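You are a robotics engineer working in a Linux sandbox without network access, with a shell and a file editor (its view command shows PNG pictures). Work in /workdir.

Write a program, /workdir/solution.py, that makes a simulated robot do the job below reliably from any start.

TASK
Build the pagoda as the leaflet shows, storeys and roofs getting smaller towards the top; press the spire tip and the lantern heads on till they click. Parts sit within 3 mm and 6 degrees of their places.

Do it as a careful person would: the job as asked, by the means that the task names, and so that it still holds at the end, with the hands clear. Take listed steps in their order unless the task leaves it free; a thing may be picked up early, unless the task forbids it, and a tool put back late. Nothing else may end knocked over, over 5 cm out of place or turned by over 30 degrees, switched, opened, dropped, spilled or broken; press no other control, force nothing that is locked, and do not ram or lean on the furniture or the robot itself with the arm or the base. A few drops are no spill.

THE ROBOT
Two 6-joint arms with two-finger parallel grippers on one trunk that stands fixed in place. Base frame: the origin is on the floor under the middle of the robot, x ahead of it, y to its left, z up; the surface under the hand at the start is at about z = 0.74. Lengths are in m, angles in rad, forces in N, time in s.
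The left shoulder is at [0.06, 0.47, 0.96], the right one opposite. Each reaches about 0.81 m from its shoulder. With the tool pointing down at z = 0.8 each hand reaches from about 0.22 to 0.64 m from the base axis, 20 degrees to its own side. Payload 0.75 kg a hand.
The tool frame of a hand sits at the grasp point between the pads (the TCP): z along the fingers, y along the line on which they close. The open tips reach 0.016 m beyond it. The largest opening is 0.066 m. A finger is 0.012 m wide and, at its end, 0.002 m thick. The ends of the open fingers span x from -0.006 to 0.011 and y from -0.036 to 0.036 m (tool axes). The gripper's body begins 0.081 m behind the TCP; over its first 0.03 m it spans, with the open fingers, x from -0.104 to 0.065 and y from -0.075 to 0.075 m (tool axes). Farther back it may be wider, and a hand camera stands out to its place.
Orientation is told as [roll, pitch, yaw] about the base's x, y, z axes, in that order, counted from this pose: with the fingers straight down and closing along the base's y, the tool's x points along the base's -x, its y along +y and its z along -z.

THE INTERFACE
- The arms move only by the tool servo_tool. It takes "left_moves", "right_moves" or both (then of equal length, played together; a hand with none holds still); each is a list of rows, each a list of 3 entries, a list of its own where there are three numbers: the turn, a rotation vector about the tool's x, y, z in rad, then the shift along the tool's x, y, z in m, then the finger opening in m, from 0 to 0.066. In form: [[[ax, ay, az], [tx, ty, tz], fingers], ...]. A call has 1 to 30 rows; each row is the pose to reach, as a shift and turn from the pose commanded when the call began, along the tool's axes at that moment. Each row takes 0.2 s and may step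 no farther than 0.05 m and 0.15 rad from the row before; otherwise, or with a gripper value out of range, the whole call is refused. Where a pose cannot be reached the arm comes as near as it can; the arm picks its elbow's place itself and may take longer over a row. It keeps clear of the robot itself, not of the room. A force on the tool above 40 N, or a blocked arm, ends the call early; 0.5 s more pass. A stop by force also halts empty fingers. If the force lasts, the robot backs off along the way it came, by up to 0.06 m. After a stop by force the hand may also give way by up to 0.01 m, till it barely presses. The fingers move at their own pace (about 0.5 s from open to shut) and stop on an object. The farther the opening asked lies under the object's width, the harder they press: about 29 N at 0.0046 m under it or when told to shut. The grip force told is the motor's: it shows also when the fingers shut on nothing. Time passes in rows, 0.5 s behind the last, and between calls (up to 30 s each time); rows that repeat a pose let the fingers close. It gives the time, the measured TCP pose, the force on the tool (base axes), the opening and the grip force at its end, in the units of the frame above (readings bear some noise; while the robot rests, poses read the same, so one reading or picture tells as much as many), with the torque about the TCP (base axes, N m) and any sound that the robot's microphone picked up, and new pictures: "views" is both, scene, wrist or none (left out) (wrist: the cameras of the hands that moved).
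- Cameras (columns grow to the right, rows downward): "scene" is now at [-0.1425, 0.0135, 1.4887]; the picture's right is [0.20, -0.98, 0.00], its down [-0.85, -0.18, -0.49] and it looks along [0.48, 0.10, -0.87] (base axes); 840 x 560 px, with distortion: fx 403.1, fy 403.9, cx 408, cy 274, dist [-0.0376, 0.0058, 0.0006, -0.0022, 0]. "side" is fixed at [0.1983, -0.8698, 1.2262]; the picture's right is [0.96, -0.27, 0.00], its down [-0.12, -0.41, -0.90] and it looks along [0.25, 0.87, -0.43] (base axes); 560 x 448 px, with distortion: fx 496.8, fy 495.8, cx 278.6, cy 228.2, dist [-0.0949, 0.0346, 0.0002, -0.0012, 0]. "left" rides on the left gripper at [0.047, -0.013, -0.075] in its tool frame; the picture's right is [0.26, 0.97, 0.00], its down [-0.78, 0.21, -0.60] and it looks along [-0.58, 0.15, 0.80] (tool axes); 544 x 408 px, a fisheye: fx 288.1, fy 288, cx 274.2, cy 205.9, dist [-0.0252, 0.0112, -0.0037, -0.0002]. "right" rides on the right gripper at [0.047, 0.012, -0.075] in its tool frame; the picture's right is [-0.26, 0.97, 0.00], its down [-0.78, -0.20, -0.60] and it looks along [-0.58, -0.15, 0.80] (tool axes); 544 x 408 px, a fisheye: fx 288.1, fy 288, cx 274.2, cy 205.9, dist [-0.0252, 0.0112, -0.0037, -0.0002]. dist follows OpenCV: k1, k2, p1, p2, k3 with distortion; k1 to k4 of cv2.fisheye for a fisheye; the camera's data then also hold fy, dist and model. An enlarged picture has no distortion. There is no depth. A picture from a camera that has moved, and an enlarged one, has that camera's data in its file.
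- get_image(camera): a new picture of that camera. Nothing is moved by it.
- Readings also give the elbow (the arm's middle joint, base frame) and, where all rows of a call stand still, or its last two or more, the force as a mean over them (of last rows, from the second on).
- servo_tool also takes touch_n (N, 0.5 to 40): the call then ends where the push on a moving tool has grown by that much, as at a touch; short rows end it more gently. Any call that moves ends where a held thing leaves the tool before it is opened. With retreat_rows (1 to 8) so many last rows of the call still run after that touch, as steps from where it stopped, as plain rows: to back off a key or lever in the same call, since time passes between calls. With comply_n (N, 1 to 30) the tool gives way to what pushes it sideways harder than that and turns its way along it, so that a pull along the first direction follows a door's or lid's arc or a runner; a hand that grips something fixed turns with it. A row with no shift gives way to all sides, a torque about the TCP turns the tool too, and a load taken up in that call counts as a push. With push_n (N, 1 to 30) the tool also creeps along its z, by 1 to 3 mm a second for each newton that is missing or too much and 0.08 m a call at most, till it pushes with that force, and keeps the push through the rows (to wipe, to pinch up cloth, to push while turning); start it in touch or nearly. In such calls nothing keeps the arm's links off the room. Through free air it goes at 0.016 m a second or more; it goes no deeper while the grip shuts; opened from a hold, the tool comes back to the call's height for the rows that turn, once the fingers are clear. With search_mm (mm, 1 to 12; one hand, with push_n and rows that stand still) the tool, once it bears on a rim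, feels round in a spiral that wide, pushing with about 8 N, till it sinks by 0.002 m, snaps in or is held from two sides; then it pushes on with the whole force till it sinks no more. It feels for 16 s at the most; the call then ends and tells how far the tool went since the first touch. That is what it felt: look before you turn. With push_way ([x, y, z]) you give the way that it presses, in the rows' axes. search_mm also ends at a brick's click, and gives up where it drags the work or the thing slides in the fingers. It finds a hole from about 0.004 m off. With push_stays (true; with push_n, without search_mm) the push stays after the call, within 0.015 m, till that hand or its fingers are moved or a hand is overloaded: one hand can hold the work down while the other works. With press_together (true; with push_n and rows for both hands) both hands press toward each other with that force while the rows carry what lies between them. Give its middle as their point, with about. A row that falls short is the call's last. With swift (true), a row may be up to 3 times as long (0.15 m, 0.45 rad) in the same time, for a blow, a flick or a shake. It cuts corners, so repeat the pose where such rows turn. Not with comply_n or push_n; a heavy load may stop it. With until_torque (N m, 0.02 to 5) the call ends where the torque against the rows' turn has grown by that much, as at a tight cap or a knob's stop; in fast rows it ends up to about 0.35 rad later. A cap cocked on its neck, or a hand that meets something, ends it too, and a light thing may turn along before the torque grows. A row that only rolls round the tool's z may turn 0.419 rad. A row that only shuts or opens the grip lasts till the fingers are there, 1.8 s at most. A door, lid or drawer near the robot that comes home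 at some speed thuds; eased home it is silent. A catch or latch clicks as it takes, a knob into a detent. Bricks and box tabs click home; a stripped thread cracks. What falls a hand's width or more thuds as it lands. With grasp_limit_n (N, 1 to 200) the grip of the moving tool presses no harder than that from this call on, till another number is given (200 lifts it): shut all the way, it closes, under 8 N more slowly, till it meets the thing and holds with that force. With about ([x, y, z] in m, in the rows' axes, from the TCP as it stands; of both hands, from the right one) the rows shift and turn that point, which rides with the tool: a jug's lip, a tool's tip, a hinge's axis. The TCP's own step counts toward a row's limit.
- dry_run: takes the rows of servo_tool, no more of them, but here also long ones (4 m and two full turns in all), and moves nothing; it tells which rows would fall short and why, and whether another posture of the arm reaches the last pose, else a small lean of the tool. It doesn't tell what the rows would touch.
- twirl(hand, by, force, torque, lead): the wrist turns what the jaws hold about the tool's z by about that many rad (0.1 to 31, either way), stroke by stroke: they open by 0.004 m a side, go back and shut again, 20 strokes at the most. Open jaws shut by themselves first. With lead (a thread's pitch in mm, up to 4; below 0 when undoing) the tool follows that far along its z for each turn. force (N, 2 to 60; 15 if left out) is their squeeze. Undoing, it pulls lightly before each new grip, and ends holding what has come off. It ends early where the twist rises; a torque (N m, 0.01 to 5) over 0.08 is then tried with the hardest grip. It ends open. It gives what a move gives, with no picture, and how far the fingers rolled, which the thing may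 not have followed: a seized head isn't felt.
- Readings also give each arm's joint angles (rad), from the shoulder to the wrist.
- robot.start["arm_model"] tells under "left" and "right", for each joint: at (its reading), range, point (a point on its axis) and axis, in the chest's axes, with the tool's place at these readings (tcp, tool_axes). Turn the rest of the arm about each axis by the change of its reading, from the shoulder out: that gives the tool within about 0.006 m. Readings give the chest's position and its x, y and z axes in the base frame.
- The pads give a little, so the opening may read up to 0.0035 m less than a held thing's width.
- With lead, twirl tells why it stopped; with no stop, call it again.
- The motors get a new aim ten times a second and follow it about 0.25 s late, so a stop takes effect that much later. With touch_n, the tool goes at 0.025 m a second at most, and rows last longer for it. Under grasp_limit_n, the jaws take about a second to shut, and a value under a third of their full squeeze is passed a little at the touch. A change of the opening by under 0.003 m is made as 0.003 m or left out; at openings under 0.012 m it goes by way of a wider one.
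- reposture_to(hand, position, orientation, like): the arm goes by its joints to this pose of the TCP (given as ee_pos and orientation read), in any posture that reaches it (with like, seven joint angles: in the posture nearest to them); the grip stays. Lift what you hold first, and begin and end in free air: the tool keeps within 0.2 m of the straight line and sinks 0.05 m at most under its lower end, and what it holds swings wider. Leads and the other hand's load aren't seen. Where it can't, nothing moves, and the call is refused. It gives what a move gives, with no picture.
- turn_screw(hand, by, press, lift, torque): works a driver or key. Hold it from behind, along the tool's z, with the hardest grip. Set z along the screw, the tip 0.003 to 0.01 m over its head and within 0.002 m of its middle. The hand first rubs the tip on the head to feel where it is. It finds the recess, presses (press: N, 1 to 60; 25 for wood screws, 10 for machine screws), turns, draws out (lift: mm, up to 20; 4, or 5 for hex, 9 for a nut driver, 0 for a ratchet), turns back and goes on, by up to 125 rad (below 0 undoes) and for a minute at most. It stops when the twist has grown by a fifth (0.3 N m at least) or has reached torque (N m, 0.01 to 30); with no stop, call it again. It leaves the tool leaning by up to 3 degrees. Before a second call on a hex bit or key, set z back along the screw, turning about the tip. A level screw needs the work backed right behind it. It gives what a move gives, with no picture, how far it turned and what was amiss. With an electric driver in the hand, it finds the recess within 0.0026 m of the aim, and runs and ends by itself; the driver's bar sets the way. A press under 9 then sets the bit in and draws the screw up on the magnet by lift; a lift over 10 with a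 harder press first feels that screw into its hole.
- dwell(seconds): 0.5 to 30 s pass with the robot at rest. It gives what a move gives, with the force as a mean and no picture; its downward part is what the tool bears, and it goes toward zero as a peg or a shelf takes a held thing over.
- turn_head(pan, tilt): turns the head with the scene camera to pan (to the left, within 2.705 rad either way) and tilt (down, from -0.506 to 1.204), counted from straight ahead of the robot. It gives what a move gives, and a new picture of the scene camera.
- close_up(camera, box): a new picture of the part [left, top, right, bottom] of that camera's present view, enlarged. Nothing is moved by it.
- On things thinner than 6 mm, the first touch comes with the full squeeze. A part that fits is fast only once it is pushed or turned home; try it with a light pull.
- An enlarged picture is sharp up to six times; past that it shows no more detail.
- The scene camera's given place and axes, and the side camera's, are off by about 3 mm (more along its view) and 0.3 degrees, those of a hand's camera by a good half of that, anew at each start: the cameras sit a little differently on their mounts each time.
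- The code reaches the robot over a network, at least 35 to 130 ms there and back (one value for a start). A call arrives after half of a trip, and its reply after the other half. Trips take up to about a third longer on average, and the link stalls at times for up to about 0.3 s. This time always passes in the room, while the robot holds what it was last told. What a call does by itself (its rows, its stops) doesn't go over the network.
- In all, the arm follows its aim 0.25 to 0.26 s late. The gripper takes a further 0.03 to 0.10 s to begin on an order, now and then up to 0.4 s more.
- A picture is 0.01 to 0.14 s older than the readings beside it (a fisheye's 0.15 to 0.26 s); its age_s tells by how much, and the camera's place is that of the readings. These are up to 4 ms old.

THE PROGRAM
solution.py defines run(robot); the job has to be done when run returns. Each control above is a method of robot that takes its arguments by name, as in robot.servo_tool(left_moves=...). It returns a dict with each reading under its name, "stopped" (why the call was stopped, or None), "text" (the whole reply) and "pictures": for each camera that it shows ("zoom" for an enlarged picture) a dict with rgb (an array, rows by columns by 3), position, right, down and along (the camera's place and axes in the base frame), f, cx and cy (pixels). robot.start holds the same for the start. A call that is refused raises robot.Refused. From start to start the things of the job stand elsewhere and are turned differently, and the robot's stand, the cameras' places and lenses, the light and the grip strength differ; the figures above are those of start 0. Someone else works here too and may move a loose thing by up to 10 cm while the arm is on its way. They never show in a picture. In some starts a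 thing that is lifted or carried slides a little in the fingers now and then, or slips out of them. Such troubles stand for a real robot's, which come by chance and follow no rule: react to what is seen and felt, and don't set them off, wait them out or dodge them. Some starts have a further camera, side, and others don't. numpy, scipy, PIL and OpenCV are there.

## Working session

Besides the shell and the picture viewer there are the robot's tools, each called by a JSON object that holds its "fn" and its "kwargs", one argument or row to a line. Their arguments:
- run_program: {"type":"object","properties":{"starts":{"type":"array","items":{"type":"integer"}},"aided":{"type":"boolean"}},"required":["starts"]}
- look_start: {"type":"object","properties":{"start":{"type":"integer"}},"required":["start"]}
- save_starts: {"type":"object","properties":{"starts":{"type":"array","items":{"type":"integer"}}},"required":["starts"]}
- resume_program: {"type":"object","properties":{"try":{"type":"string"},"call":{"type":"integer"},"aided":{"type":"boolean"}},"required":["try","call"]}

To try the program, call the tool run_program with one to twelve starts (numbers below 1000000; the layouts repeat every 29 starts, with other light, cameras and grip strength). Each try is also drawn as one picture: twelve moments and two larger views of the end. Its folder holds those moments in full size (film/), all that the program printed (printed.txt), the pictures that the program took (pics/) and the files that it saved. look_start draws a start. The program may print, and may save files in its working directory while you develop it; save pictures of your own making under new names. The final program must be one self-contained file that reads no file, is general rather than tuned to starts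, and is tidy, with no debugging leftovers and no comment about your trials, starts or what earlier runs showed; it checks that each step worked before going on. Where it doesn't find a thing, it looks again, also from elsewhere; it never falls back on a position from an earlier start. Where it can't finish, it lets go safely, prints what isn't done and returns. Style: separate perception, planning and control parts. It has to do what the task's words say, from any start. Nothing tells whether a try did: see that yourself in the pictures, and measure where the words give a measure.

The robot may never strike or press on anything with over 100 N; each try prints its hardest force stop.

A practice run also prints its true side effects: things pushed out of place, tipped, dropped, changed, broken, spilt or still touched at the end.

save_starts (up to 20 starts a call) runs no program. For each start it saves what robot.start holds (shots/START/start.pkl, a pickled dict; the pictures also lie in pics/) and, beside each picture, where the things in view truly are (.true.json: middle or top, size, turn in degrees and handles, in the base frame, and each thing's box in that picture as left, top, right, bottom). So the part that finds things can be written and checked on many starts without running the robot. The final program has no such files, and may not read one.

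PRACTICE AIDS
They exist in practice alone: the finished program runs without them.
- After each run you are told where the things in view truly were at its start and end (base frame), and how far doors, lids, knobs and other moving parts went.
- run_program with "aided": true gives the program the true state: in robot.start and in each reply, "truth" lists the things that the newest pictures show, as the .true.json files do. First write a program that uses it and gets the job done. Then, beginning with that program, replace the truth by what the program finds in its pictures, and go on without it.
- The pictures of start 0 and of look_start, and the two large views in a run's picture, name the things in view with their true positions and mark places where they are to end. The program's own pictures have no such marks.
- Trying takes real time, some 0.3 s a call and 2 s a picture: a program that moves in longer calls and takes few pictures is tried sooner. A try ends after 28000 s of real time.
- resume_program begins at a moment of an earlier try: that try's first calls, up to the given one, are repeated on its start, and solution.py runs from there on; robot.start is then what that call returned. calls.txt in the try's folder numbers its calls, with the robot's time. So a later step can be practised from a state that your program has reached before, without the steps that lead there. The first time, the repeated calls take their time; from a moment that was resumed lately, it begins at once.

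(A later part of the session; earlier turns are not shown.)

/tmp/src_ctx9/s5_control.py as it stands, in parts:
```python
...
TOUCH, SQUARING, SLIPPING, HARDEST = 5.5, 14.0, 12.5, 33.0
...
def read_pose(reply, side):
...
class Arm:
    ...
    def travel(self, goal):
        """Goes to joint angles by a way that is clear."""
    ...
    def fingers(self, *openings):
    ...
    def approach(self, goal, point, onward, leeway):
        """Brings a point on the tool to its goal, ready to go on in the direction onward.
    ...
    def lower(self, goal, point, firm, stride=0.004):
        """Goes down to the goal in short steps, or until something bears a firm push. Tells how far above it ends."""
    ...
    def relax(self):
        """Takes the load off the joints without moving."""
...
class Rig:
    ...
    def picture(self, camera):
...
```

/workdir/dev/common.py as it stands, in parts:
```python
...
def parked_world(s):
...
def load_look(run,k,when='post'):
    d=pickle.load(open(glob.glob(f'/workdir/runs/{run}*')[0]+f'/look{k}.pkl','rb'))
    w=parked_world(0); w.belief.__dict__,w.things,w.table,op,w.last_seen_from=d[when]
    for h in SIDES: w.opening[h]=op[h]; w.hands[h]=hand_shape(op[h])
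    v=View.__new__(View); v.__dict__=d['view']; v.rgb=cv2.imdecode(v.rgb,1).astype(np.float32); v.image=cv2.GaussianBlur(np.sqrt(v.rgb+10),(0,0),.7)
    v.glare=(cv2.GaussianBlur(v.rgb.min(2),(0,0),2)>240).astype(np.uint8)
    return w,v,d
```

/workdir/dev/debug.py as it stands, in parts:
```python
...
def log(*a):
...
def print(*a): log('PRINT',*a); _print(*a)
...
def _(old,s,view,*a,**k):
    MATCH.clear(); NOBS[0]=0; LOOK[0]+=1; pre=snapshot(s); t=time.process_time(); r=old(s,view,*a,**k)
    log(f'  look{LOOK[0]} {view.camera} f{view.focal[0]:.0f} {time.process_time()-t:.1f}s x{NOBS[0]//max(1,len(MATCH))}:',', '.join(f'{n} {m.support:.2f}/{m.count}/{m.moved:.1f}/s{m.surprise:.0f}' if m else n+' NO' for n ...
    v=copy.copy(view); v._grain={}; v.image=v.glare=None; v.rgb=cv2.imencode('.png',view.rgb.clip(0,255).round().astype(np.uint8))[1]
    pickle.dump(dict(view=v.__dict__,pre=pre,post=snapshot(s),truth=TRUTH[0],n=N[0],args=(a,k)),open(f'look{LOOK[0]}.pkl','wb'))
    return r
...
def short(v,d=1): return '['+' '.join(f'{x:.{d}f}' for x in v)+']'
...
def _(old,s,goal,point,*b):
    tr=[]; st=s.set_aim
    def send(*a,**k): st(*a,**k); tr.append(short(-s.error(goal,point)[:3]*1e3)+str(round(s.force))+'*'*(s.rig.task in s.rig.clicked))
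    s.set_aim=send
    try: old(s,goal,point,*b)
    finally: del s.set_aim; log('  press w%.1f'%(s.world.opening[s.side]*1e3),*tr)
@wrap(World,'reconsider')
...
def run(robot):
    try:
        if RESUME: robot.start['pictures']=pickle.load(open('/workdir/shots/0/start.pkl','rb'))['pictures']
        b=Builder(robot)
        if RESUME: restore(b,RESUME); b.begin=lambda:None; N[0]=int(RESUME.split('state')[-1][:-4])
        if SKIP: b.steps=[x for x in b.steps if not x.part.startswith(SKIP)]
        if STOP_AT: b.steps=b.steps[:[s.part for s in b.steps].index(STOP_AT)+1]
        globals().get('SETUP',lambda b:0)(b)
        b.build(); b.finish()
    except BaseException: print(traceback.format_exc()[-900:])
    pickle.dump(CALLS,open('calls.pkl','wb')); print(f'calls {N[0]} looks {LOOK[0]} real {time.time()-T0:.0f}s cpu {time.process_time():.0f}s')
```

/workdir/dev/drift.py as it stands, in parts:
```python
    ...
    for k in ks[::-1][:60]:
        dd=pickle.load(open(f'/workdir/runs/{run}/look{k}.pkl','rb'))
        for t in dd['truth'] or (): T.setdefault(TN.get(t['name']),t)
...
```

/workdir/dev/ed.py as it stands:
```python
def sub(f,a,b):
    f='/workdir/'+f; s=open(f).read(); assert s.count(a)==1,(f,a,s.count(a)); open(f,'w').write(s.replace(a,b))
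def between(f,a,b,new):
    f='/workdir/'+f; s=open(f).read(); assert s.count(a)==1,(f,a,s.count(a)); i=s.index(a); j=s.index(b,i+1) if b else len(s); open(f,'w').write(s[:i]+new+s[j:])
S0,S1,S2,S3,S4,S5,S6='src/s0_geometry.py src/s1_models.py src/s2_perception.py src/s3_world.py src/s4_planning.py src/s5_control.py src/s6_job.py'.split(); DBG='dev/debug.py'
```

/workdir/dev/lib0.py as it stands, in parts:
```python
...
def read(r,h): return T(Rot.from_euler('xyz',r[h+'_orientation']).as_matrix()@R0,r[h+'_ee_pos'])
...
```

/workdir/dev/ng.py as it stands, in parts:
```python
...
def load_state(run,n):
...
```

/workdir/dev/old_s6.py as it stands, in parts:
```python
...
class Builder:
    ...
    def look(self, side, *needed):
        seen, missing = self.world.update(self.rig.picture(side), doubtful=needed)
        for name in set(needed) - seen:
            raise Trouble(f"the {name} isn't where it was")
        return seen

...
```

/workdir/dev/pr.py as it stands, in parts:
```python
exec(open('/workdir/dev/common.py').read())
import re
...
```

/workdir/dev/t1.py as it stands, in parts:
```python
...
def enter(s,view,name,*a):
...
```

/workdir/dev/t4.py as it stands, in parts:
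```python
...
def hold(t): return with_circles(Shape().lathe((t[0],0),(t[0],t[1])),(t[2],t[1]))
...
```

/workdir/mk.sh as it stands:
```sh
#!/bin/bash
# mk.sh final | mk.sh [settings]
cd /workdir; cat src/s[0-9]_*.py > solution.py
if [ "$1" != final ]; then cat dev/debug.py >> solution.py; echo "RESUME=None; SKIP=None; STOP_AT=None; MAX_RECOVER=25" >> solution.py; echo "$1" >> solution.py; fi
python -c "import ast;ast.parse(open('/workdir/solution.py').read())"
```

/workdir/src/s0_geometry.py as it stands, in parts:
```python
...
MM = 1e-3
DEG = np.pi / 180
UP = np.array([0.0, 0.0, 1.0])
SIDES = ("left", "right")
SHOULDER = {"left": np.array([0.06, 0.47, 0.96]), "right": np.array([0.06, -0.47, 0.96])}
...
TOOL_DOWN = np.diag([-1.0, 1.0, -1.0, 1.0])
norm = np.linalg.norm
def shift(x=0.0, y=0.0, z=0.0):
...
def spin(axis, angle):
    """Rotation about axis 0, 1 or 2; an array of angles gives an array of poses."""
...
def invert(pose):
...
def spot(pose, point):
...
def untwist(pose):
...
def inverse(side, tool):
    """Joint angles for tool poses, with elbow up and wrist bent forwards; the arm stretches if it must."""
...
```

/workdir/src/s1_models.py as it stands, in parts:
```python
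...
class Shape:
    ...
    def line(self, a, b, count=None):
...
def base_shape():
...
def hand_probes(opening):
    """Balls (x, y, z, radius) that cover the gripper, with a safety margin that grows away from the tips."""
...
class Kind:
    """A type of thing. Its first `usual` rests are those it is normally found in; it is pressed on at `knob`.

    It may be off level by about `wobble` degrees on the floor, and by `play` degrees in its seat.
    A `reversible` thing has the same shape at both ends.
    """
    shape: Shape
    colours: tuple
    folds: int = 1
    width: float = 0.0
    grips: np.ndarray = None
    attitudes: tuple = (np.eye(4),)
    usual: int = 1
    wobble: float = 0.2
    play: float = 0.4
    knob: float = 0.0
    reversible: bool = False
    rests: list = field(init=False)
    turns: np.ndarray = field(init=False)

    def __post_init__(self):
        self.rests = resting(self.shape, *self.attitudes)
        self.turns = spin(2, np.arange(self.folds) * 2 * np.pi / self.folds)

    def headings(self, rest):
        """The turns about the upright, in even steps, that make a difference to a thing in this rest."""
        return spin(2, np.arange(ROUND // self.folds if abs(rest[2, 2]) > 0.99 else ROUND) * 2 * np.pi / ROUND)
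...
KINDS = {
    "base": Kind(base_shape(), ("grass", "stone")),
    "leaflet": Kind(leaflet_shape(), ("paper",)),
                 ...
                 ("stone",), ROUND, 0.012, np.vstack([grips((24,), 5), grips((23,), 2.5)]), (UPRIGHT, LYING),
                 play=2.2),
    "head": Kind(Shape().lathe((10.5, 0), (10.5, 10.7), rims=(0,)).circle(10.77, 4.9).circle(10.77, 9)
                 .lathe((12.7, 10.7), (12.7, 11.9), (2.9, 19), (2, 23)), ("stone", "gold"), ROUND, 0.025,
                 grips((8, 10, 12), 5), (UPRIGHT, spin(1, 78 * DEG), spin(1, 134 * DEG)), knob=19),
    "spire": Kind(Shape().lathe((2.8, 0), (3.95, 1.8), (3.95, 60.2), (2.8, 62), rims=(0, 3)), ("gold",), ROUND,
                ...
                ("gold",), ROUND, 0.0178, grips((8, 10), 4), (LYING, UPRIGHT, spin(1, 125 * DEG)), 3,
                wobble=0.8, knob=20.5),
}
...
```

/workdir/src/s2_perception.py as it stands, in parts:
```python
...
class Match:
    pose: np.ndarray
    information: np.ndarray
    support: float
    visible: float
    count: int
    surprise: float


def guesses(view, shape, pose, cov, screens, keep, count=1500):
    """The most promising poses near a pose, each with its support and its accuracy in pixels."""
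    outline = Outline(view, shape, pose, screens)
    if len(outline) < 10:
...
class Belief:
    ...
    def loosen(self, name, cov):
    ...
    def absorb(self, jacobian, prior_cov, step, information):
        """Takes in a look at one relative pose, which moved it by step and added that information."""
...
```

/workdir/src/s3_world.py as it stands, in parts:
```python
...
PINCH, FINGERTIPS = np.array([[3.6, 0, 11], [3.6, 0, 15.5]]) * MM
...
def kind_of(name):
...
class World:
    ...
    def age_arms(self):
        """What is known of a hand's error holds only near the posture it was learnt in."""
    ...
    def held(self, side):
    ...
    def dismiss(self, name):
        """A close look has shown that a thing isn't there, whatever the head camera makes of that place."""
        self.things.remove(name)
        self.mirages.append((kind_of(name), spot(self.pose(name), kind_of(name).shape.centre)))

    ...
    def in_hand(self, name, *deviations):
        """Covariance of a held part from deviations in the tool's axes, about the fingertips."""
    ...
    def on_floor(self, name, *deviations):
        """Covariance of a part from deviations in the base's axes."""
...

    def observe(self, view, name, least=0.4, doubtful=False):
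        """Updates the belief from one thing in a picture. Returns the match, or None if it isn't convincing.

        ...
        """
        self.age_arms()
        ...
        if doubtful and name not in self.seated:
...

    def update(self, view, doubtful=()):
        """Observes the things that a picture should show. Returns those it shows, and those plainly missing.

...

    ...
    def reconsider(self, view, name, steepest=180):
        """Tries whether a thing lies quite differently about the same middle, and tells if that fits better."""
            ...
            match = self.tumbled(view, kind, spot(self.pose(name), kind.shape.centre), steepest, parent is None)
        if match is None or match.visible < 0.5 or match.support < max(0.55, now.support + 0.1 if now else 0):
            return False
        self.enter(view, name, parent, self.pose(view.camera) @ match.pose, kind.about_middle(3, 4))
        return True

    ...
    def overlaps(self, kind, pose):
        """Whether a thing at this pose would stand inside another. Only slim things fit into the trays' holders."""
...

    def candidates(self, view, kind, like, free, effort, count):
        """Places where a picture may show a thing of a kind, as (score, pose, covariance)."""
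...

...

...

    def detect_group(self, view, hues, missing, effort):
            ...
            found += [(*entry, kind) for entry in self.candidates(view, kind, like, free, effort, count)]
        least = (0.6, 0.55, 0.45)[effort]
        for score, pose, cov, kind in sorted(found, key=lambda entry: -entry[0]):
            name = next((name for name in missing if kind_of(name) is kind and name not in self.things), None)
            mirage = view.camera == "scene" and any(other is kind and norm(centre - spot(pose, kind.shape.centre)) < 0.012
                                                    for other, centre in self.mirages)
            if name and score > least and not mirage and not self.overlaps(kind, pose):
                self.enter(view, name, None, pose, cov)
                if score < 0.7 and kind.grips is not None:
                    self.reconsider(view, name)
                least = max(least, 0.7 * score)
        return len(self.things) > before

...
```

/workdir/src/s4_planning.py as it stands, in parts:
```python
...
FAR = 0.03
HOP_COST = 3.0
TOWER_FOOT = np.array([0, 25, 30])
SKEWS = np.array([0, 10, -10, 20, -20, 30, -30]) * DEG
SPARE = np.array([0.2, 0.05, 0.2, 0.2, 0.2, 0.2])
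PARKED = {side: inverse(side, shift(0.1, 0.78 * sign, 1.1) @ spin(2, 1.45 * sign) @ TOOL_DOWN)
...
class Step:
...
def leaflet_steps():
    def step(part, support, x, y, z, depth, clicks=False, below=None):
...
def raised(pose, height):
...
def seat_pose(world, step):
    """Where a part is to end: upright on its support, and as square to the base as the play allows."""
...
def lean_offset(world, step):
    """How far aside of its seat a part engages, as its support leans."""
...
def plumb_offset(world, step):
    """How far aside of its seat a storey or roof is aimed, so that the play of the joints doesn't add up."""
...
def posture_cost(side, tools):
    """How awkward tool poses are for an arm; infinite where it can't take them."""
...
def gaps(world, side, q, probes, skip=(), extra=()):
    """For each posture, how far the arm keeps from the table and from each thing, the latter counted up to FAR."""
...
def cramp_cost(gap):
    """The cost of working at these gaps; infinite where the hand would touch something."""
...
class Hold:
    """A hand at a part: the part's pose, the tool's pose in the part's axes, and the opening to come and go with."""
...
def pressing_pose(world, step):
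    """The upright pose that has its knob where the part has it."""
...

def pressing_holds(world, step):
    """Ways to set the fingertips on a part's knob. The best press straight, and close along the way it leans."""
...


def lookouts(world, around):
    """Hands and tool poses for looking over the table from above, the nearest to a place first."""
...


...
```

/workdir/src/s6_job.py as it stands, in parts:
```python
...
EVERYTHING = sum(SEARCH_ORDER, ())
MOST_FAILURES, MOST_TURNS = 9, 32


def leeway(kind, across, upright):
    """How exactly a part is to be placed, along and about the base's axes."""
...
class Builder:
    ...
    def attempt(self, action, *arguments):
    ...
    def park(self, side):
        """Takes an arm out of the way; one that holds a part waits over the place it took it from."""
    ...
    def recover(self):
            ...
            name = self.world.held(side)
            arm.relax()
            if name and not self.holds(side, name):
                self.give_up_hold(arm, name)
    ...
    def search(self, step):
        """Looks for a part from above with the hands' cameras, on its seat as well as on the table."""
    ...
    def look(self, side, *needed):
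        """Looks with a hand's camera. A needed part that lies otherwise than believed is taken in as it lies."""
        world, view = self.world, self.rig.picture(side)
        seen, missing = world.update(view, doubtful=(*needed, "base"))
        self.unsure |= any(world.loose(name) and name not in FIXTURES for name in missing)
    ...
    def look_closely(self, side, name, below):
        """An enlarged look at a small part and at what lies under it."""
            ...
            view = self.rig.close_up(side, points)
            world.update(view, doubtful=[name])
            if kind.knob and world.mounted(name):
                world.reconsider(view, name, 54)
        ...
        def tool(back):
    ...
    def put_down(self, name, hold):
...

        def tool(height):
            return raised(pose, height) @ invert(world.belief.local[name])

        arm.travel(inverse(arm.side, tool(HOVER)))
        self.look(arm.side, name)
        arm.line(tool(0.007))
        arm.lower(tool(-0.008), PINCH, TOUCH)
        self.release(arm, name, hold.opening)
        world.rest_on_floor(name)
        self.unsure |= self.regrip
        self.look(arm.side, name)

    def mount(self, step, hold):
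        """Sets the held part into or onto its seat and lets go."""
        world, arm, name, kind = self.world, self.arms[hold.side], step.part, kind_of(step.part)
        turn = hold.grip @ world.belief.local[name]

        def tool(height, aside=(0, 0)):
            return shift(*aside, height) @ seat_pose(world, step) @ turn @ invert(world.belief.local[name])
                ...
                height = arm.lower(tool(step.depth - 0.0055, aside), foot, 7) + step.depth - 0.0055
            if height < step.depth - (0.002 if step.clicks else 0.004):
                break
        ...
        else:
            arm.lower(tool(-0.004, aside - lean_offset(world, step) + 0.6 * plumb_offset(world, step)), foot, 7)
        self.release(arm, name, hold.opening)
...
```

```bash
cd /workdir; python - <<'E'
import glob,re
for d in sorted(glob.glob('runs/03[01]_start*')):
    part=None; out=[]
    for l in open(d+'/log.txt'):
        if m:=re.search(r'MOUNT (head|tip)',l): part=m[1]; out.append('|'+part[0])
        elif re.search('MOUNT|PRESS|PICK|PUT',l): part=None
        elif part and ' lower ' in l:
            x=re.findall(r'\[(\S+) (\S+) (\S+)\](-?\d+)',l)
            if x: out.append('%.1f@%s'%(-float(x[-1][2])-4,x[-1][3]))
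        elif part and ' press w' in l and '*' in l: out.append('*')
        elif part and ' seat ' in l:
            m=re.search(r'\[(\S+) (\S+) (\S+)\] tilt (\S+)',l); out.append(f'=>{m[3]}/{float(m[4]):.0f}d')
    print(d[5:],' '.join(out))
E
python dev/pr.py .
```

```text
030_start0 |h 6.5@8 * =>0.2/2d |h 8.3@9 4.0@12 * =>0.4/1d
030_start10 |h 6.0@10 =>4.2/1d |h 6.7@9 =>3.9/1d |t 6.4@8 =>11.5/10d |t 10.3@8 3.0@12 =>-8.0/7d
030_start11 |h 5.8@8 =>4.9/2d |h 6.9@9 =>3.8/0d |t -2.3@13 * =>-1.3/0d
030_start13 |h 6.6@11 =>3.6/5d |h 6.6@7 =>0.4/6d |t 4.8@8 * =>0.9/3d
030_start4 |h |h 8.5@9 5.7@8 =>2.8/7d |h 4.0@8 * =>0.5/0d
030_start6 |h 6.0@8 * =>-0.5/2d |h -0.8@11 * =>-0.3/1d |t 2.7@9 =>2.6/1d
030_start7 |h 6.5@9 =>2.7/1d |h 8.3@7 -1.2@13 * =>-0.1/2d |t 4.6@6 * =>-0.4/2d
030_start9 |h 9.1@8 3.6@11 * =>0.0/1d |h |h 3.4@9 * =>-0.7/2d
031_start0 |h 9.8@10 9.4@9 9.1@11 9.3@10 8.5@9 5.1@7 =>4.9/11d |h 4.7@10 * =>-0.2/0d |t 5.2@9 =>5.0/1d
031_start1 |h 8.8@8 6.1@8 =>4.8/1d |h 5.6@7 =>3.1/3d |t 0.8@12 =>2.8/3d
031_start12 |h 3.1@8 =>1.3/2d |h 6.7@9 =>4.5/1d
031_start13 |h 7.6@8 6.9@8 =>4.2/11d |h 4.5@9 * =>-0.6/2d
031_start15 |h 5.7@7 * =>0.1/2d |h 7.3@7 6.9@8 * =>-0.1/3d |t 7.7@9 =>4.1/12d
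031_start3 |h |h 7.2@7 6.9@8 * =>0.4/5d |t 4.8@8 =>2.7/1d
031_start4 |h 0.0@11 * =>0.9/1d |h 5.9@12 =>3.8/7d |t 4.1@10 =>4.5/2d
031_start8 |h 6.3@9 =>4.6/2d |h 8.7@9 8.1@8 8.1@9 8.0@9 3.2@8 =>1.6/1d |t |t 5.7@7 * =>-0.2/3d
s/030_start0 
/030_start10 hl y-2 x-0 F17* | hl y-2 x1 F16* | hl y-1 x2 F19* | hl y-1 x3 F17*
/030_start11 hl y-14 x2 F16* | hl y-0 x1 F17*
/030_start13 hl y-0 x-6 F19* | hr y3 x-3 F14
s/030_start4 hl y-2 x-2 F16*
s/030_start6 tl y-15 x5 F3 | tl y20 x-1 F18*
s/030_start7 hl y-2 x1 F16* | hl y-2 x3 F15*
s/030_start9 
s/031_start0 hr y3 x-3 F18* | tl y-14 x1 F3 | tr y-27 x-7 F3 | tl y-14 x1 F3 | tr y-28 x-7 F2 | tl y14 x-2 F10 | tl y-14 x1 F6 | tl y-29 x2 F4 | tl y14 x-3 F3 | tr y26 x6 F3
s/031_start1 hl y-14 x2 F22* | hl y2 x2 F18* | hl y-1 x3 F17* | tl y-13 x2 F4 | tl y-12 x3 F9* | tl y-12 x-1 F7*
/031_start12 hl y2 x1 F17* | hl y-1 x3 F20*
/031_start13 hl y-0 x-5 F21*
/031_start15 tl y1 x1 F9
s/031_start3 hl y1 x1 F17* | tl y-1 x-1 F23*
s/031_start4 hl y-17 x-0 F15* | tl y1 x1 F25*
s/031_start8 hl y12 x-0 F26* | hl y0 x-4 F17*
```

```bash
cd /workdir; cp -r src /tmp/src_ctx11; python - <<'E'
exec(open('/workdir/dev/ed.py').read())
sub('dev/common.py',"glob.glob(f'/workdir/runs/{run}*')[0]+f'/look{k}.pkl'","f'/workdir/runs/{run}/look{k}.pkl'")
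sub('dev/common.py',"    w=parked_world(0); w.belief.__dict__,w.things,w.table,op,w.last_seen_from=d[when]\n","    w=parked_world(0); w.belief.__dict__,w.things,w.table,op,w.last_seen_from=d[when]; w.seated=d.get('seated',set())\n")
sub(DBG,"truth=TRUTH[0],n=N[0],args=(a,k))","truth=TRUTH[0],n=N[0],args=(a,k),seated=set(s.seated))")
# fix 1
sub(S6,'doubtful=(*needed, "base"))','doubtful=needed)')
sub(S6,"world.update(view, doubtful=[name])\n            if kind.knob","world.update(view, doubtful={name} - world.seated)\n            if kind.knob")
between(S3,"    def observe(self, view, name, least=0.4","    def update(self",'''    def doubt(self, name):
        """Which node has moved if a thing was nudged or has slid in the fingers, and the covariance of that."""
        node = "base" if name in self.seated else name
        parent, wobble = self.belief.parent[node], min(kind_of(node).wobble, 0.5)
        if parent is None:
            return node, self.on_floor(node, 4, 4, 0.3, wobble, wobble, 5)
        return node, self.on_floor(node, 3, 3, 2, 6, 6, 2) if parent == "base" else self.in_hand(node, 3, 0.5, 3, 2, 8, 1)

    def observe(self, view, name, least=None, doubtful=False):
        """Updates the belief from one thing in a picture. Returns the match, or None if it isn't convincing.

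        A doubtful thing is also looked for farther off; only a clear fit may move the base that way.
        """
        self.age_arms()
        least = least or kind_of(name).faintest
        match, pose, jacobian, cov = self.match(view, name)
        if doubtful:
            node, doubt = self.doubt(name)
            carry = jacobian[:, self.belief.slot[node]]
            wider = self.match(view, name, carry @ doubt @ carry.T)
            found, needed = wider[0], max(least, match.support + 0.08 if match else 0)
            if found and found.support > needed and (node != "base" or found.count > 40 and found.support > 0.55):
                self.belief.loosen(node, doubt)
                match, pose, jacobian, cov = wider
        if match is None or match.support < least or match.surprise > 60:
            return None
        self.belief.absorb(jacobian, cov, untwist(invert(pose) @ match.pose), match.information)
        return match

''')
# fix 2
sub(S6,"arm.lower(tool(-0.004, aside - lean_offset(world, step) + 0.6 * plumb_offset(world, step)), foot, 7)","arm.lower(tool(0.0, aside - lean_offset(world, step) + 0.6 * plumb_offset(world, step)), foot, 7)")
sub(S1,'Kind(base_shape(), ("grass", "stone")),','Kind(base_shape(), ("grass", "stone"), wobble=0.05),')
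# fix 3
sub(S3,'''        if match is None or match.visible < 0.5 or match.support < max(0.55, now.support + 0.1 if now else 0):
            return False
''','''        if match is None or match.visible < 0.5 or match.support < 0.55:
            return False
        if now and (match.support < now.support + 0.1 or match.evidence < 1.15 * now.evidence):
            return False
''')
sub(S2,"    surprise: float\n","    surprise: float\n\n    @property\n    def evidence(self):\n        return (self.support - 0.35) * self.count\n")
# fix 4
sub(S1,"    A `reversible` thing has the same shape at both ends.\n","    A `reversible` thing has the same shape at both ends. A fit with less support than `faintest` isn't believed.\n")
sub(S1,"    reversible: bool = False\n","    reversible: bool = False\n    faintest: float = 0.4\n")
sub(S1,"                 play=2.2),","                 play=2.2, faintest=0.28),")
sub(S1,"wobble=0.8, knob=20.5),","wobble=0.8, knob=20.5, faintest=0.32),")
between(S3,"        least = (0.6, 0.55, 0.45)[effort]","        return len(self.things) > before",'''        least = (0.6, 0.55, 0.45)[effort]
        found = [(score * self.credit(view, kind, pose), pose, cov, kind) for score, pose, cov, kind in found]
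        for score, pose, cov, kind in sorted(found, key=lambda entry: -entry[0]):
            name = next((name for name in missing if kind_of(name) is kind and name not in self.things), None)
            if name and score > least and not self.overlaps(kind, pose):
                self.enter(view, name, None, pose, cov)
                if score < 0.7 and kind.grips is not None:
                    self.reconsider(view, name)
                least = max(least, 0.7 * score)
''')
sub(S3,"    def candidates(self",'''    def credit(self, view, kind, pose):
        """How far a find is trusted: less for each mirage at its place, and not if it is tiny in a hand's picture."""
        centre = spot(pose, kind.shape.centre)
        if view.camera != "scene":
            return float(kind.shape.radius / norm(centre - self.pose(view.camera)[:3, 3]) > 0.06)
        return 0.8 ** sum(other is kind and norm(place - centre) < 0.012 for other, place in self.mirages)

    def candidates(self''')
sub(S3,'''"""A close look has shown that a thing isn't there, whatever the head camera makes of that place."""''','''"""A close look hasn't shown a thing, so what the head camera sees at that place may be a mirage."""''')
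# fix 5
sub(S6,"if height < step.depth - (0.002 if step.clicks else 0.004):","if height < (ENGAGED if step.clicks else step.depth - 0.004):")
sub(S6,"MOST_FAILURES, MOST_TURNS = 9, 32\n","MOST_FAILURES, MOST_TURNS = 9, 32\nENGAGED = 0.007  # a part that clicks has its pin well inside at this height above its seat\n")
between(S4,"def pressing_holds(","def lookouts(",'''def pressing_tool(side, pose, grip, height):
    """The tool over a part that is to be pressed. It comes in on a slant, as a stretched arm can't go straight up."""
    outward = (pose[:3, 3] - SHOULDER[side]) * [1, 1, 0]
    return shift(*height * (UP - 0.5 * outward / norm(outward))) @ pose @ grip


def pressing_holds(world, step):
    """Ways to set the fingers' edges on both sides of a part's knob, the best first.

    The part slides away under edges that aren't level, and is set straight only along the line on which they close.
    """
    kind, pose, opening, found = kind_of(step.part), pressing_pose(world, step), 0.02, []
    aside = (pose - seat_pose(world, step))[:3, 3] * [1, 1, 0]
    tips = (spin(1, np.arange(-35, 16, 2.5)[:, None] * DEG) @ TOOL_DOWN @ kind.turns).reshape(-1, 4, 4)
    heels = kind.turns @ spin(1, HEEL_LEAN) @ TOOL_DOWN
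    local = np.array([tool @ shift(*-FINGERTIPS - [0, 2.2 * MM * tool[2, 1], 0]) for tool in tips]
                     + [tool @ shift(*-HEEL) for tool in heels])
    slopes = np.r_[tips[:, 2, 0], np.zeros(len(heels))]
    for side in SIDES:
        turned = spin(2, np.arctan2(*(pose[:2, 3] - SHOULDER[side][:2])[::-1])) @ shift(z=(kind.knob + 1) * MM) @ local
        costs = (np.max([posture_cost(side, pressing_tool(side, pose, turned, height)) for height in (0, 0.022)], 0)
                 + (slopes / (kind.askew * DEG)) ** 2 + (norm(np.cross(turned[:, :3, 1], aside), axis=1) / (2 * MM)) ** 2)
        costs += PRESS_BIAS(turned)
        best = np.argsort(costs)[:60]
        costs = costs[best] + cramp_cost(gaps(world, side, inverse(side, pose @ turned[best]), hand_probes(opening),
                                              [step.part]))
        found += [(cost, Hold(side, pose, grip, opening)) for cost, grip in zip(costs, turned[best]) if cost < np.inf]
    return [hold for _, hold in sorted(found, key=lambda entry: entry[0])]


''')
sub(S4,"HOP_COST = 3.0\n","HOP_COST = 3.0\nHEEL, HEEL_LEAN = np.array([-2.9, 0, 9.5]) * MM, 70.5 * DEG\nPRESS_BIAS = lambda tools: 0\n")
sub(S1,"    knob: float = 0.0\n","    knob: float = 0.0\n    askew: float = 0.0\n")
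sub(S1,"knob=19),","knob=19, askew=10),")
sub(S1,"knob=20.5, faintest","knob=20.5, askew=3.5, faintest")
between(S6,"        def tool(height):\n            return raised(pressing_pose","        arm.relax()\n        arm.fingers(0.011, 0.015",'''        def tool(height):
            return pressing_tool(hold.side, pressing_pose(world, step), hold.grip, height)

        self.park(SIDES[hold.side == "left"])
        arm.grip = hold.opening
        arm.travel(inverse(arm.side, tool(0.022)))
        self.look(arm.side, name)
        self.look_closely(arm.side, name, 0.01)
        arm.line(tool(0.009))
        point = spot(invert(hold.grip), (kind_of(name).knob + 1) * MM * UP)
        arm.approach(tool(0), point, -UP, leeway(kind_of(name), 0.6, 1))
        arm.relax()
        arm.fingers(0.016, 0.011, 0.0065, 0.0065)
        goal = shift(*seat_pose(world, step)[:3, 3] - 0.003 * UP) @ hold.grip
        along = np.cross(goal[:3, 1], UP)
        astray = (tool(0) - goal)[:3, 3] @ along
        self.attempt(arm.press, shift(*along * (astray - np.clip(astray, -MM, MM))) @ goal, point, HARDEST)
''')
sub(DBG,"        if RESUME: robot.start['pictures']","""        global RESUME
        if isinstance(RESUME,list):
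            RESUME=min(RESUME,key=lambda p:sum(norm(pickle.load(open(p,'rb'))[0][0]['readings'][h]-inverse(h,read_pose(robot.start,h))) for h in SIDES)); log('RESUME',RESUME)
        if RESUME: robot.start['pictures']""")
sub(DBG,"    finally: del s.set_aim; log('  press w%.1f'%(s.world.opening[s.side]*1e3),*tr)","    finally: del s.set_aim; log('  press y%.0f x%.0f'%tuple(np.degrees(np.arcsin(s.tool[2,:2]))),short(s.reading,2),*tr)")
sub(DBG,"str(round(s.force))+'*'*(s.rig.task in s.rig.clicked))","str(round(s.force))+'*'*(s.rig.task in s.rig.clicked)+('w%.0f'%(s.world.opening[s.side]*1e3) if not s.world.held(s.side) else ''))")
E
sed -i "s/' press w' in l/' press ' in l/" dev/pr.py dev/att.py; grep -n "press" dev/att.py dev/pr.py | cut -c1-150
cat > /tmp/t.py <<'E'
exec(open('/workdir/dev/ng.py').read().split("if __name__")[0])
for run,n in (('031_start0',1388),('031_start1',1079),('031_start4',1195),('031_start15',977)):
    w=load_state(run,n); step=leaflet_steps()[-1]
    for bias in (lambda T:0, lambda T:50*(T[:,2,2]<-.5), lambda T:((np.degrees(np.arcsin(abs(T[:,2,1])))-25)/2)**2):
        PRESS_BIAS=bias; t=time.time(); H=pressing_holds(w,step)
        print(run,'%.1fs'%(time.time()-t),[(h.side[0],np.degrees(np.arcsin((h.pose@h.grip)[2,:2])).round().tolist(),inverse(h.side,h.pose@h.grip).round(2).tolist()) for h in H[:1]])
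E
python /tmp/t.py
```

```text
dev/pr.py:9:        elif part and ' press ' in l:
031_start0 0.0s [('l', [0.0, -10.0], [-0.93, 0.59, 0.73, -0.0, 1.65, -1.56])]
031_start0 0.0s [('l', [70.0, 0.0], [-1.31, 0.67, 1.06, 1.22, 1.62, 1.39])]
031_start0 0.0s [('l', [-0.0, 25.0], [-0.95, 0.33, 1.22, 0.0, 1.16, 1.56])]
031_start1 0.0s [('l', [-0.0, 5.0], [-0.87, 0.56, 0.78, 0.0, 1.71, 1.56])]
031_start1 0.0s [('l', [70.0, 0.0], [-0.48, 0.58, 1.22, -1.21, 1.61, -1.31])]
031_start1 0.0s [('l', [0.0, -25.0], [-0.85, 0.24, 1.35, -0.0, 1.11, -1.56])]
031_start4 0.0s [('l', [0.0, 0.0], [-0.72, 0.47, 0.92, 0.0, 1.75, 1.83])]
031_start4 0.0s [('l', [70.0, 0.0], [-1.12, 0.47, 1.41, 1.2, 1.6, 1.23])]
031_start4 0.0s [('l', [-0.0, 25.0], [-0.72, 0.12, 1.51, 0.0, 1.07, 1.56])]
031_start15 0.0s [('l', [0.0, 0.0], [-0.32, 0.29, 1.2, 0.0, 1.65, -0.26])]
031_start15 0.0s [('l', [70.0, 0.0], [-0.67, -0.1, 2.21, 1.61, 0.81, 1.14])]
031_start15 0.0s [('l', [-0.0, 22.0], [-0.33, -0.01, 1.66, 0.0, 1.1, 1.56])]
```

```bash
cd /workdir; grep -m1 "PRESS tip" runs/030_start6/log.txt runs/031_start3/log.txt; ls runs/031_start3/state*.pkl | tail -3; ls runs | tail -3; head -3 runs/031_start3/calls.txt
./mk.sh "RESUME=['/workdir/runs/031_start0/state1388.pkl','/workdir/runs/031_start1/state1079.pkl','/workdir/runs/031_start4/state1195.pkl','/workdir/runs/031_start15/state977.pkl']; MAX_RECOVER=1; PRESS_BIAS=lambda T:((np.degrees(np.arcsin(abs(T[:,2,1])))-25)/2)**2"
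```

```text
runs/030_start6/log.txt:[1050  2761] PRESS tip
runs/031_start3/log.txt:[1135  3914] PRESS tip
runs/031_start3/state942.pkl
runs/031_start3/state978.pkl
runs/031_start3/state990.pkl
031_start3
031_start4
031_start8
1 0.9 s reposture_to
2 6.3 s servo_tool
3 9.9 s servo_tool
```

{"fn": "resume_program", "kwargs": {
  "try": "031_start4",
  "call": 1195,
  "aided": true
}}

```text
start 4: the program ran to its end; ended at 2068 s after 55 calls; force stops 0; side effects: none; picture: runs/032_start4/film.png
truly, at the start (base frame, m): pagoda base middle [0.435, 0.126, 0.76], turned -1.0 degrees; stone stairs middle [0.336, -0.087, 0.761], turned 71.0 degrees; first storey middle [0.55, -0.22, 0.758], turned -90.0 degrees; first roof middle [0.574, 0.327, 0.762], turned -85.0 degrees; second storey middle [0.475, -0.05, 0.758], turned -90.0 degrees; second roof middle [0.436, 0.312, 0.762], turned -85.0 degrees; third storey middle [0.614, -0.304, 0.752], turned 77.0 degrees; third roof middle [0.572, 0.473, 0.762], turned -85.0 degrees; fourth storey middle [0.645, -0.177, 0.752], turned 25.0 degrees; fourth roof middle [0.349, 0.455, 0.762], turned -85.0 degrees; fifth storey middle [0.58, -0.104, 0.758], turned 7.0 degrees; fifth roof middle [0.459, 0.464, 0.765], turned -85.0 degrees; spire middle [0.475, -0.225, 0.777], turned -90.0 degrees; spire ring middle [0.517, -0.102, 0.752], turned -84.0 degrees; spire ring middle [0.383, -0.123, 0.752], turned -179.0 degrees; spire ring middle [0.394, -0.198, 0.752], turned 3.0 degrees
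truly, at the end (base frame, m): pagoda base middle [0.435, 0.126, 0.76], turned -1.0 degrees; stone stairs middle [0.435, 0.095, 0.761], turned -1.0 degrees; first storey middle [0.435, 0.15, 0.784], turned 89.0 degrees; first roof middle [0.436, 0.15, 0.804], turned -1.0 degrees; second storey middle [0.436, 0.15, 0.821], turned -91.0 degrees; second roof middle [0.436, 0.149, 0.842], turned 179.0 degrees; third storey middle [0.437, 0.149, 0.859], turned -91.0 degrees; third roof middle [0.437, 0.149, 0.879], turned -91.0 degrees; fourth storey middle [0.437, 0.149, 0.896], turned -91.0 degrees; fourth roof middle [0.437, 0.149, 0.916], turned 180.0 degrees; fifth storey middle [0.438, 0.149, 0.933], turned 89.0 degrees; fifth roof middle [0.438, 0.149, 0.956], turned -90.0 degrees; spire middle [0.438, 0.148, 0.99], turned -126.0 degrees; spire ring middle [0.438, 0.148, 0.981], turned 139.0 degrees; spire ring middle [0.438, 0.148, 1.005], turned 134.0 degrees; spire ring middle [0.438, 0.148, 0.993], turned -176.0 degrees
Trouble: the tip leans.
Traceback (most recent call last):
  File "solution.py", line 2390, in run
    b.build(); b.finish()
    ~~~~~~~^^
  File "solution.py", line 1881, in build
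    self.attempt(self.recover)
    ~~~~~~~~~~~~^^^^^^^^^^^^^^
  File "solution.py", line 1885, in attempt
    action(*arguments)
    ~~~~~~^^^^^^^^^^^^
  File "solution.py", line 2261, in <lambda>
    old=getattr(cls,name); setattr(cls,name,lambda self,*a,**k:f(old,self,*a,**k))
                                                               ~^^^^^^^^^^^^^^^^^
  File "solution.py", line 2370, in _
    if RECOVERS[0]>MAX_RECOVER: raise SystemError('too many recoveries')
                                ^^^^^^^^^^^^^^^^^^^^^^^^^^^^^^^^^^^^^^^^
SystemError: too many recoveries

calls 1250 looks 6 real 2753s cpu 15s
```

```bash
cd /workdir; cut -c1-700 runs/032_start4/log.txt | head -30; cat dev/lk.py
```

```text
[   0  2521] RESUME /workdir/runs/031_start4/state1195.pkl
[1195  2521] PRESS tip
[1198  2534]   look1 left f288 2.4s x4: roof 5 0.58/123/1.4/s7, ring 3 0.80/83/0.3/s0, ring 1 0.77/80/1.0/s1, ring 2 0.73/71/1.4/s1, tip 0.62/73/2.1/s0, roof 4 NO, head 1 0.61/121/1.4/s3, roof 3 NO, parts tray 0.68/210/2.0/s8, roof 2 0.46/34/0.3/s0, base 0.65/74/0.3/s1, roof 1 0.82/32/0.1/s0, roof tray 0.81/21/0.2/s0, leaflet 0.88/36/0.9/s2  
[1199  2538]   look2 left f1346 1.6s x4: ring 3 0.60/92/1.3/s6, ring 1 0.55/80/0.3/s0, ring 2 0.65/81/1.9/s11, tip 0.70/73/1.2/s1, roof 5 NO, parts tray NO  
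[1205  2546]   approach up [0.6 0.1 -2.9] [-0.3 0.1 1.1] [-0.0 0.3 -0.5] n 5 tilt [-0.3 0.3 0.1]
[1230  2683] REPLY None ['heard: snap']
[1235  2710]   press y1 x25 [-0.73 0.14 1.53 0.03 1.01 1.57] [-0.3 0.4 8.9]2w7 [-1.1 1.4 7.7]3w7 [-1.2 1.6 7.6]2w7 [-0.6 0.9 8.0]3w7 [-0.4 0.5 7.6]4w7 [-0.8 -0.3 6.4]8w7 [-0.6 1.1 6.2]10w8 [-0.7 1.1 6.0]8w8 [-0.1 0.7 6.1]10w8 [-0.7 -0.5 5.1]11w8 [-1.2 -0.5 3.6]16w7 [-0.4 0.3 3.7]15w7 [-0.5 -0.1 3.7]17w7 [-0.1 0.4 3.5]21w7 [-0.7 0.4 3.1]23w7 [-0.2 -0.0 3.0]26w7 [-0.7 -0.1 2.8]30w7 [-1.1 -0.1 2.6]34w7 [-1.2 -0.2 2.4]33w7 [-1.3 -0.1 2.2]31w7 [-0.6 0.4 2.1]33w7 [-0.3 0.9 1.7]32w7 [-1.3 1.9 -4.1]33*w14 [-0.9 1.5 -3.8]23*w14 [0.7 0.2 -3.4]19*w14 [1.2 -0.8 -2.9]11*w14 [2.5 -1.6 -2.3]9*w14 [2.4 -1.4 -2.3]6*w14
[1236  2718] REPLY stopped (left hand): the held thing left the tool; the commanded pose is now the measured one ['stopped (left hand): the held thing left the tool; the commanded pose is now the measured one']
[1239  2727]   look3 left f288 2.2s x4: roof 5 NO, ring 3 NO, ring 1 0.79/82/1.0/s3, ring 2 0.61/81/0.3/s1, tip 0.52/73/1.9/s3, roof 4 0.47/38/0.2/s1, roof 3 0.48/35/0.2/s1, head 1 0.58/91/0.9/s0, parts tray 0.67/226/0.9/s6, base 0.65/82/0.1/s1, roof 2 0.52/33/0.2/s0, roof 1 0.82/31/0.2/s0, leaflet 0.86/37/0.5/s1, head 2 NO, roof tray 0.80/15/0.1/s0 MISSING {'ring 3'}
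[1240  2732]   look4 left f1279 2.1s x4: ring 3 0.43/84/0.7/s2, ring 1 0.64/81/1.4/s5, ring 2 0.60/76/2.3/s15, roof 5 NO, tip 0.67/74/1.9/s2, parts tray 0.72/36/0.6/s7, head 2 NO  
[1240  2732]   seat tip [1.4 -2.7 2.2] tilt 3.9 truth err None
[1240  2732] PRINT Trouble: the tip leans.
[1240  2732] RECOVER
[1250  2752]   look5 scene f1560 0.7s x1: parts tray 0.91/530/0.7/s3, roof tray 0.95/264/0.2/s1, base 0.83/197/0.2/s1, roof 5 0.85/129/1.9/s51, head 2 0.72/128/1.4/s5, head 1 0.73/125/2.0/s2, ring 3 0.58/84/2.8/s7, ring 1 0.54/86/0.7/s1, ring 2 0.59/87/0.3/s2, tip NO, roof 4 0.82/53/0.3/s4, stairs 0.74/52/0.4/s1, roof 3 0.84/51/0.5/s3, roof 2 0.85/49/0.4/s1, roof 1 0.83/48/0.1/s1, leaflet 1.00/49/0.9/s1, storey 5 0.95/22/2.5/s3, post 2 0.57/15/0.3/s0, post 1 0.71/12/2.0/s0 MISSING {'tip'}
[1250  2752]   seat tip [0.1 -1.5 1.3] tilt 4.2 truth err None
[1250  2752]   look6 scene f1560 0.7s x1: parts tray 0.91/530/0.6/s3, roof tray 0.95/264/0.3/s1, base 0.84/196/0.2/s1, roof 5 0.86/130/1.1/s9, head 2 0.73/128/1.6/s3, head 1 0.72/125/1.9/s3, ring 3 0.70/90/1.5/s9, ring 1 0.53/86/0.3/s1, ring 2 0.61/86/3.3/s1, tip 0.72/78/2.8/s8, roof 4 0.82/53/0.3/s4, stairs 0.74/52/0.1/s1, roof 3 0.87/50/0.5/s3, roof 2 0.84/49/0.4/s2, roof 1 0.84/48/0.1/s0, leaflet 1.00/49/0.9/s1, storey 5 0.95/22/1.8/s1, post 2 0.57/15/0.2/s0, post 1 0.65/12/1.6/s0, storey 4 0.89/10/0.7/s0  
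[1250  2753] SURVEY missing [] 3s
[1250  2753] RECOVER
[1250  2753] PRINT Traceback (most recent call last):
  File "solution.py", line 2390, in run
    b.build(); b.finish()
    ~~~~~~~^^
  File "solution.py", line 1881, in build
    self.attempt(self.recover)
    ~~~~~~~~~~~~^^^^^^^^^^^^^^
  File "solution.py", line 1885, in attempt
    action(*arguments)
    ~~~~~~^^^^^^^^^^^^
  File "solution.py", line 2261, in <lambda>
    old=getattr(cls,name); setattr(cls,name,lambda self,*a,**k:f(old,self,*a,**k))
# lk.py run cols look[:name[:half[:dots]]] ...
exec(open('/workdir/dev/common.py').read())
ims=[]
for a in sys.argv[3:]:
    p=a.split(':'); w,v,d=load_look(sys.argv[1],int(p[0]))
    if len(p)>1 and p[1]:
        half=int(p[2]) if len(p)>2 else 68; im=crop(w,v,p[1].replace('_',' '),half=half,scale=max(1,round(272/half)),names=sorted(w.things),dots=len(p)<4)
    else: im=overlay(w,v,label=False,names=['base'] if len(p)>3 else None) if len(p)<4 else v.rgb.astype(np.uint8)
    cv2.putText(im,p[0],(5,20),0,.7,(255,255,0),2); ims.append(im)
save(ims,int(sys.argv[2]))
```

```bash
cd /workdir; python dev/lk.py 032_start4 3 2:tip:200 4:tip:200 5:tip:45; ./mk.sh "RESUME=['/workdir/runs/031_start0/state1388.pkl','/workdir/runs/031_start1/state1079.pkl','/workdir/runs/031_start4/state1195.pkl','/workdir/runs/031_start15/state977.pkl']; MAX_RECOVER=1; PRESS_BIAS=lambda T:50*(T[:,2,2]<-.5)"
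```

```text
(no output)
```

View /workdir/pics/x.png

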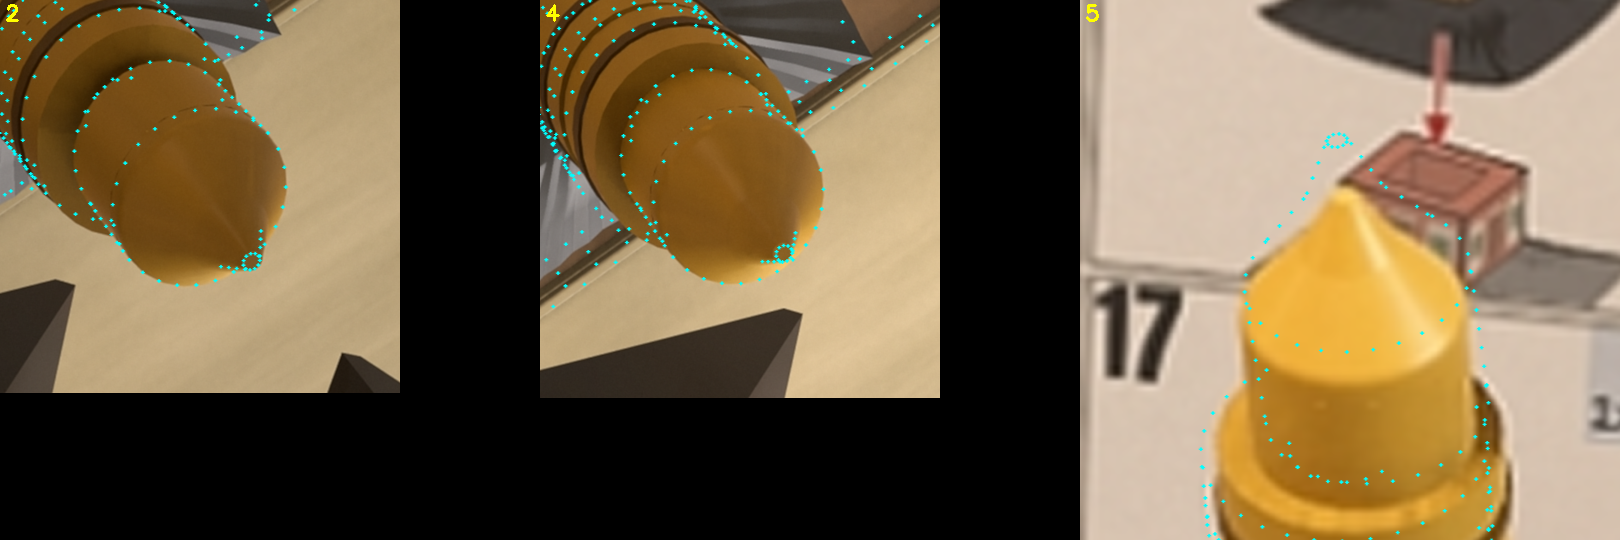

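{"fn": "resume_program", "kwargs": {
  "try": "031_start4",
  "call": 1195,
  "aided": true
}}

```text
start 4: the program ran to its end; ended at 2060 s after 44 calls; force stops 0; side effects: none; picture: runs/033_start4/film.png
truly, at the start (base frame, m): pagoda base middle [0.435, 0.126, 0.76], turned -1.0 degrees; stone stairs middle [0.336, -0.087, 0.761], turned 71.0 degrees; first storey middle [0.55, -0.22, 0.758], turned -90.0 degrees; first roof middle [0.574, 0.327, 0.762], turned -85.0 degrees; second storey middle [0.475, -0.05, 0.758], turned -90.0 degrees; second roof middle [0.436, 0.312, 0.762], turned -85.0 degrees; third storey middle [0.614, -0.304, 0.752], turned 77.0 degrees; third roof middle [0.572, 0.473, 0.762], turned -85.0 degrees; fourth storey middle [0.645, -0.177, 0.752], turned 25.0 degrees; fourth roof middle [0.349, 0.455, 0.762], turned -85.0 degrees; fifth storey middle [0.58, -0.104, 0.758], turned 7.0 degrees; fifth roof middle [0.459, 0.464, 0.765], turned -85.0 degrees; spire middle [0.475, -0.225, 0.777], turned -90.0 degrees; spire ring middle [0.517, -0.102, 0.752], turned -84.0 degrees; spire ring middle [0.383, -0.123, 0.752], turned -179.0 degrees; spire ring middle [0.394, -0.198, 0.752], turned 3.0 degrees
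truly, at the end (base frame, m): pagoda base middle [0.435, 0.126, 0.76], turned -1.0 degrees; stone stairs middle [0.435, 0.095, 0.761], turned -1.0 degrees; first storey middle [0.435, 0.15, 0.784], turned 89.0 degrees; first roof middle [0.436, 0.15, 0.804], turned -1.0 degrees; second storey middle [0.436, 0.15, 0.821], turned -91.0 degrees; second roof middle [0.436, 0.15, 0.842], turned 179.0 degrees; third storey middle [0.437, 0.15, 0.859], turned -91.0 degrees; third roof middle [0.437, 0.15, 0.879], turned -91.0 degrees; fourth storey middle [0.437, 0.15, 0.896], turned -91.0 degrees; fourth roof middle [0.437, 0.15, 0.916], turned 179.0 degrees; fifth storey middle [0.437, 0.15, 0.933], turned 89.0 degrees; fifth roof middle [0.437, 0.15, 0.956], turned -91.0 degrees; spire ring middle [0.436, 0.15, 0.981], turned 139.0 degrees; spire ring middle [0.435, 0.149, 1.005], turned 135.0 degrees; spire ring middle [0.435, 0.15, 0.993], turned -175.0 degrees; lantern shaft middle [0.371, 0.059, 0.766], turned -5.0 degrees
The pagoda is built.
calls 1239 looks 5 real 154s cpu 12s
```

```bash
cd /workdir; cut -c1-600 runs/033_start4/log.txt | head -30;  python dev/lk.py 033_start4 3 2:tip:250 4:tip:250 1
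```

```text
[   0     2] RESUME /workdir/runs/031_start4/state1195.pkl
[1195     2] PRESS tip
[1199    17]   look1 left f288 2.4s x4: roof 5 0.62/93/1.4/s15, ring 3 0.75/83/0.4/s2, ring 2 0.79/80/0.5/s1, ring 1 0.83/78/1.8/s2, tip 0.54/68/0.9/s2, roof 4 0.49/29/0.3/s1, roof 3 0.46/30/0.1/s0, roof 2 0.43/33/0.4/s1, head 1 0.71/58/0.6/s1, roof 1 0.68/32/0.1/s0, base 0.70/41/0.1/s0, roof tray 0.72/107/0.6/s0, leaflet 0.93/64/2.2/s8, stairs 0.57/27/0.2/s0  
[1200    22]   look2 left f1508 1.8s x4: ring 3 0.48/87/0.4/s7, ring 2 0.58/81/0.7/s2, ring 1 0.69/79/0.4/s3, tip 0.59/64/1.6/s1, roof 5 0.50/56/0.5/s4, roof tray 0.49/17/0.1/s0  
[1200    22]   ENTER tip left [430 152 1031] tilt 6 0.73
[1200    22]   RECONSIDERED tip left [430 152 1031] tilt 2 -> 6 0.73
[1205    28]   approach up [-1.6 -0.1 -4.0] [1.5 -0.3 2.0] n 4 tilt [0.2 -0.4 -0.0]
[1220    91] REPLY None ['heard: snap']
[1224   119]   press y72 x-2 [-1.14 0.50 1.41 1.24 1.59 1.24] [-2.3 0.4 6.9]0w6 [-0.3 -0.3 10.6]-2w6 [-0.3 -0.3 10.5]1w6 [-0.8 -0.1 8.6]2w6 [-1.5 -0.3 6.4]3w6 [-1.0 0.3 5.8]2w6 [-0.4 -0.2 4.9]5w6 [-0.7 -0.3 4.4]6w7 [-0.7 -0.4 3.6]8w7 [-0.2 -0.5 3.2]10w7 [-0.1 -0.4 2.4]15w8 [-0.5 0.2 1.5]14w8 [-0.5 -0.1 -1.8]18*w8 [-0.6 0.0 -1.8]17*w8 [-1.1 0.8 -1.5]17*w8 [-0.1 0.5 -1.0]9*w8 [0.4 0.4 0.1]5*w7
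[1228   133]   look3 left f288 1.7s x4: roof 5 0.61/90/0.7/s9, ring 3 0.68/86/0.7/s1, ring 1 0.81/82/0.9/s1, ring 2 0.76/80/1.0/s6, tip 0.65/73/0.4/s0, roof 4 NO, roof 3 NO, roof 2 NO, roof 1 0.74/30/0.0/s0, stairs 0.49/31/0.1/s0, roof tray 0.71/93/0.1/s0, leaflet 0.91/63/1.2/s4, base 0.80/26/0.1/s0, head 1 0.98/14/0.2/s0  
[1229   137]   look4 left f1505 1.3s x4: ring 3 0.69/86/1.3/s14, ring 2 0.63/80/2.3/s5, ring 1 0.68/76/2.3/s5, tip 0.66/74/1.5/s0, roof 5 0.60/42/0.4/s8, roof tray 0.46/14/0.1/s0  
[1229   137]   seat tip [-0.4 -0.4 0.4] tilt 3.1 truth err None
[1229   137] RECOVER
[1239   154]   look5 scene f1560 0.6s x1: parts tray 0.91/530/0.7/s3, roof tray 0.95/264/0.3/s1, base 0.82/197/0.2/s0, roof 5 0.85/130/1.0/s3, head 2 0.74/127/1.3/s1, head 1 0.73/125/1.6/s1, ring 3 0.69/90/5.6/s7, ring 1 0.65/86/8.4/s12, ring 2 0.55/86/1.3/s1, tip 0.73/78/0.6/s1, roof 4 0.82/52/0.4/s3, stairs 0.68/52/1.1/s0, roof 3 0.84/51/0.2/s1, roof 2 0.86/49/0.7/s2, roof 1 0.83/48/0.1/s1, leaflet 1.00/49/0.8/s1, storey 5 0.93/16/1.9/s2, post 2 0.68/14/1.6/s0, post 1 0.73/12/1.7/s0  
[1239   154] SURVEY missing [] 2s
[1239   154] PRINT The pagoda is built.
[1239   154] PRINT calls 1239 looks 5 real 154s cpu 12s
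```

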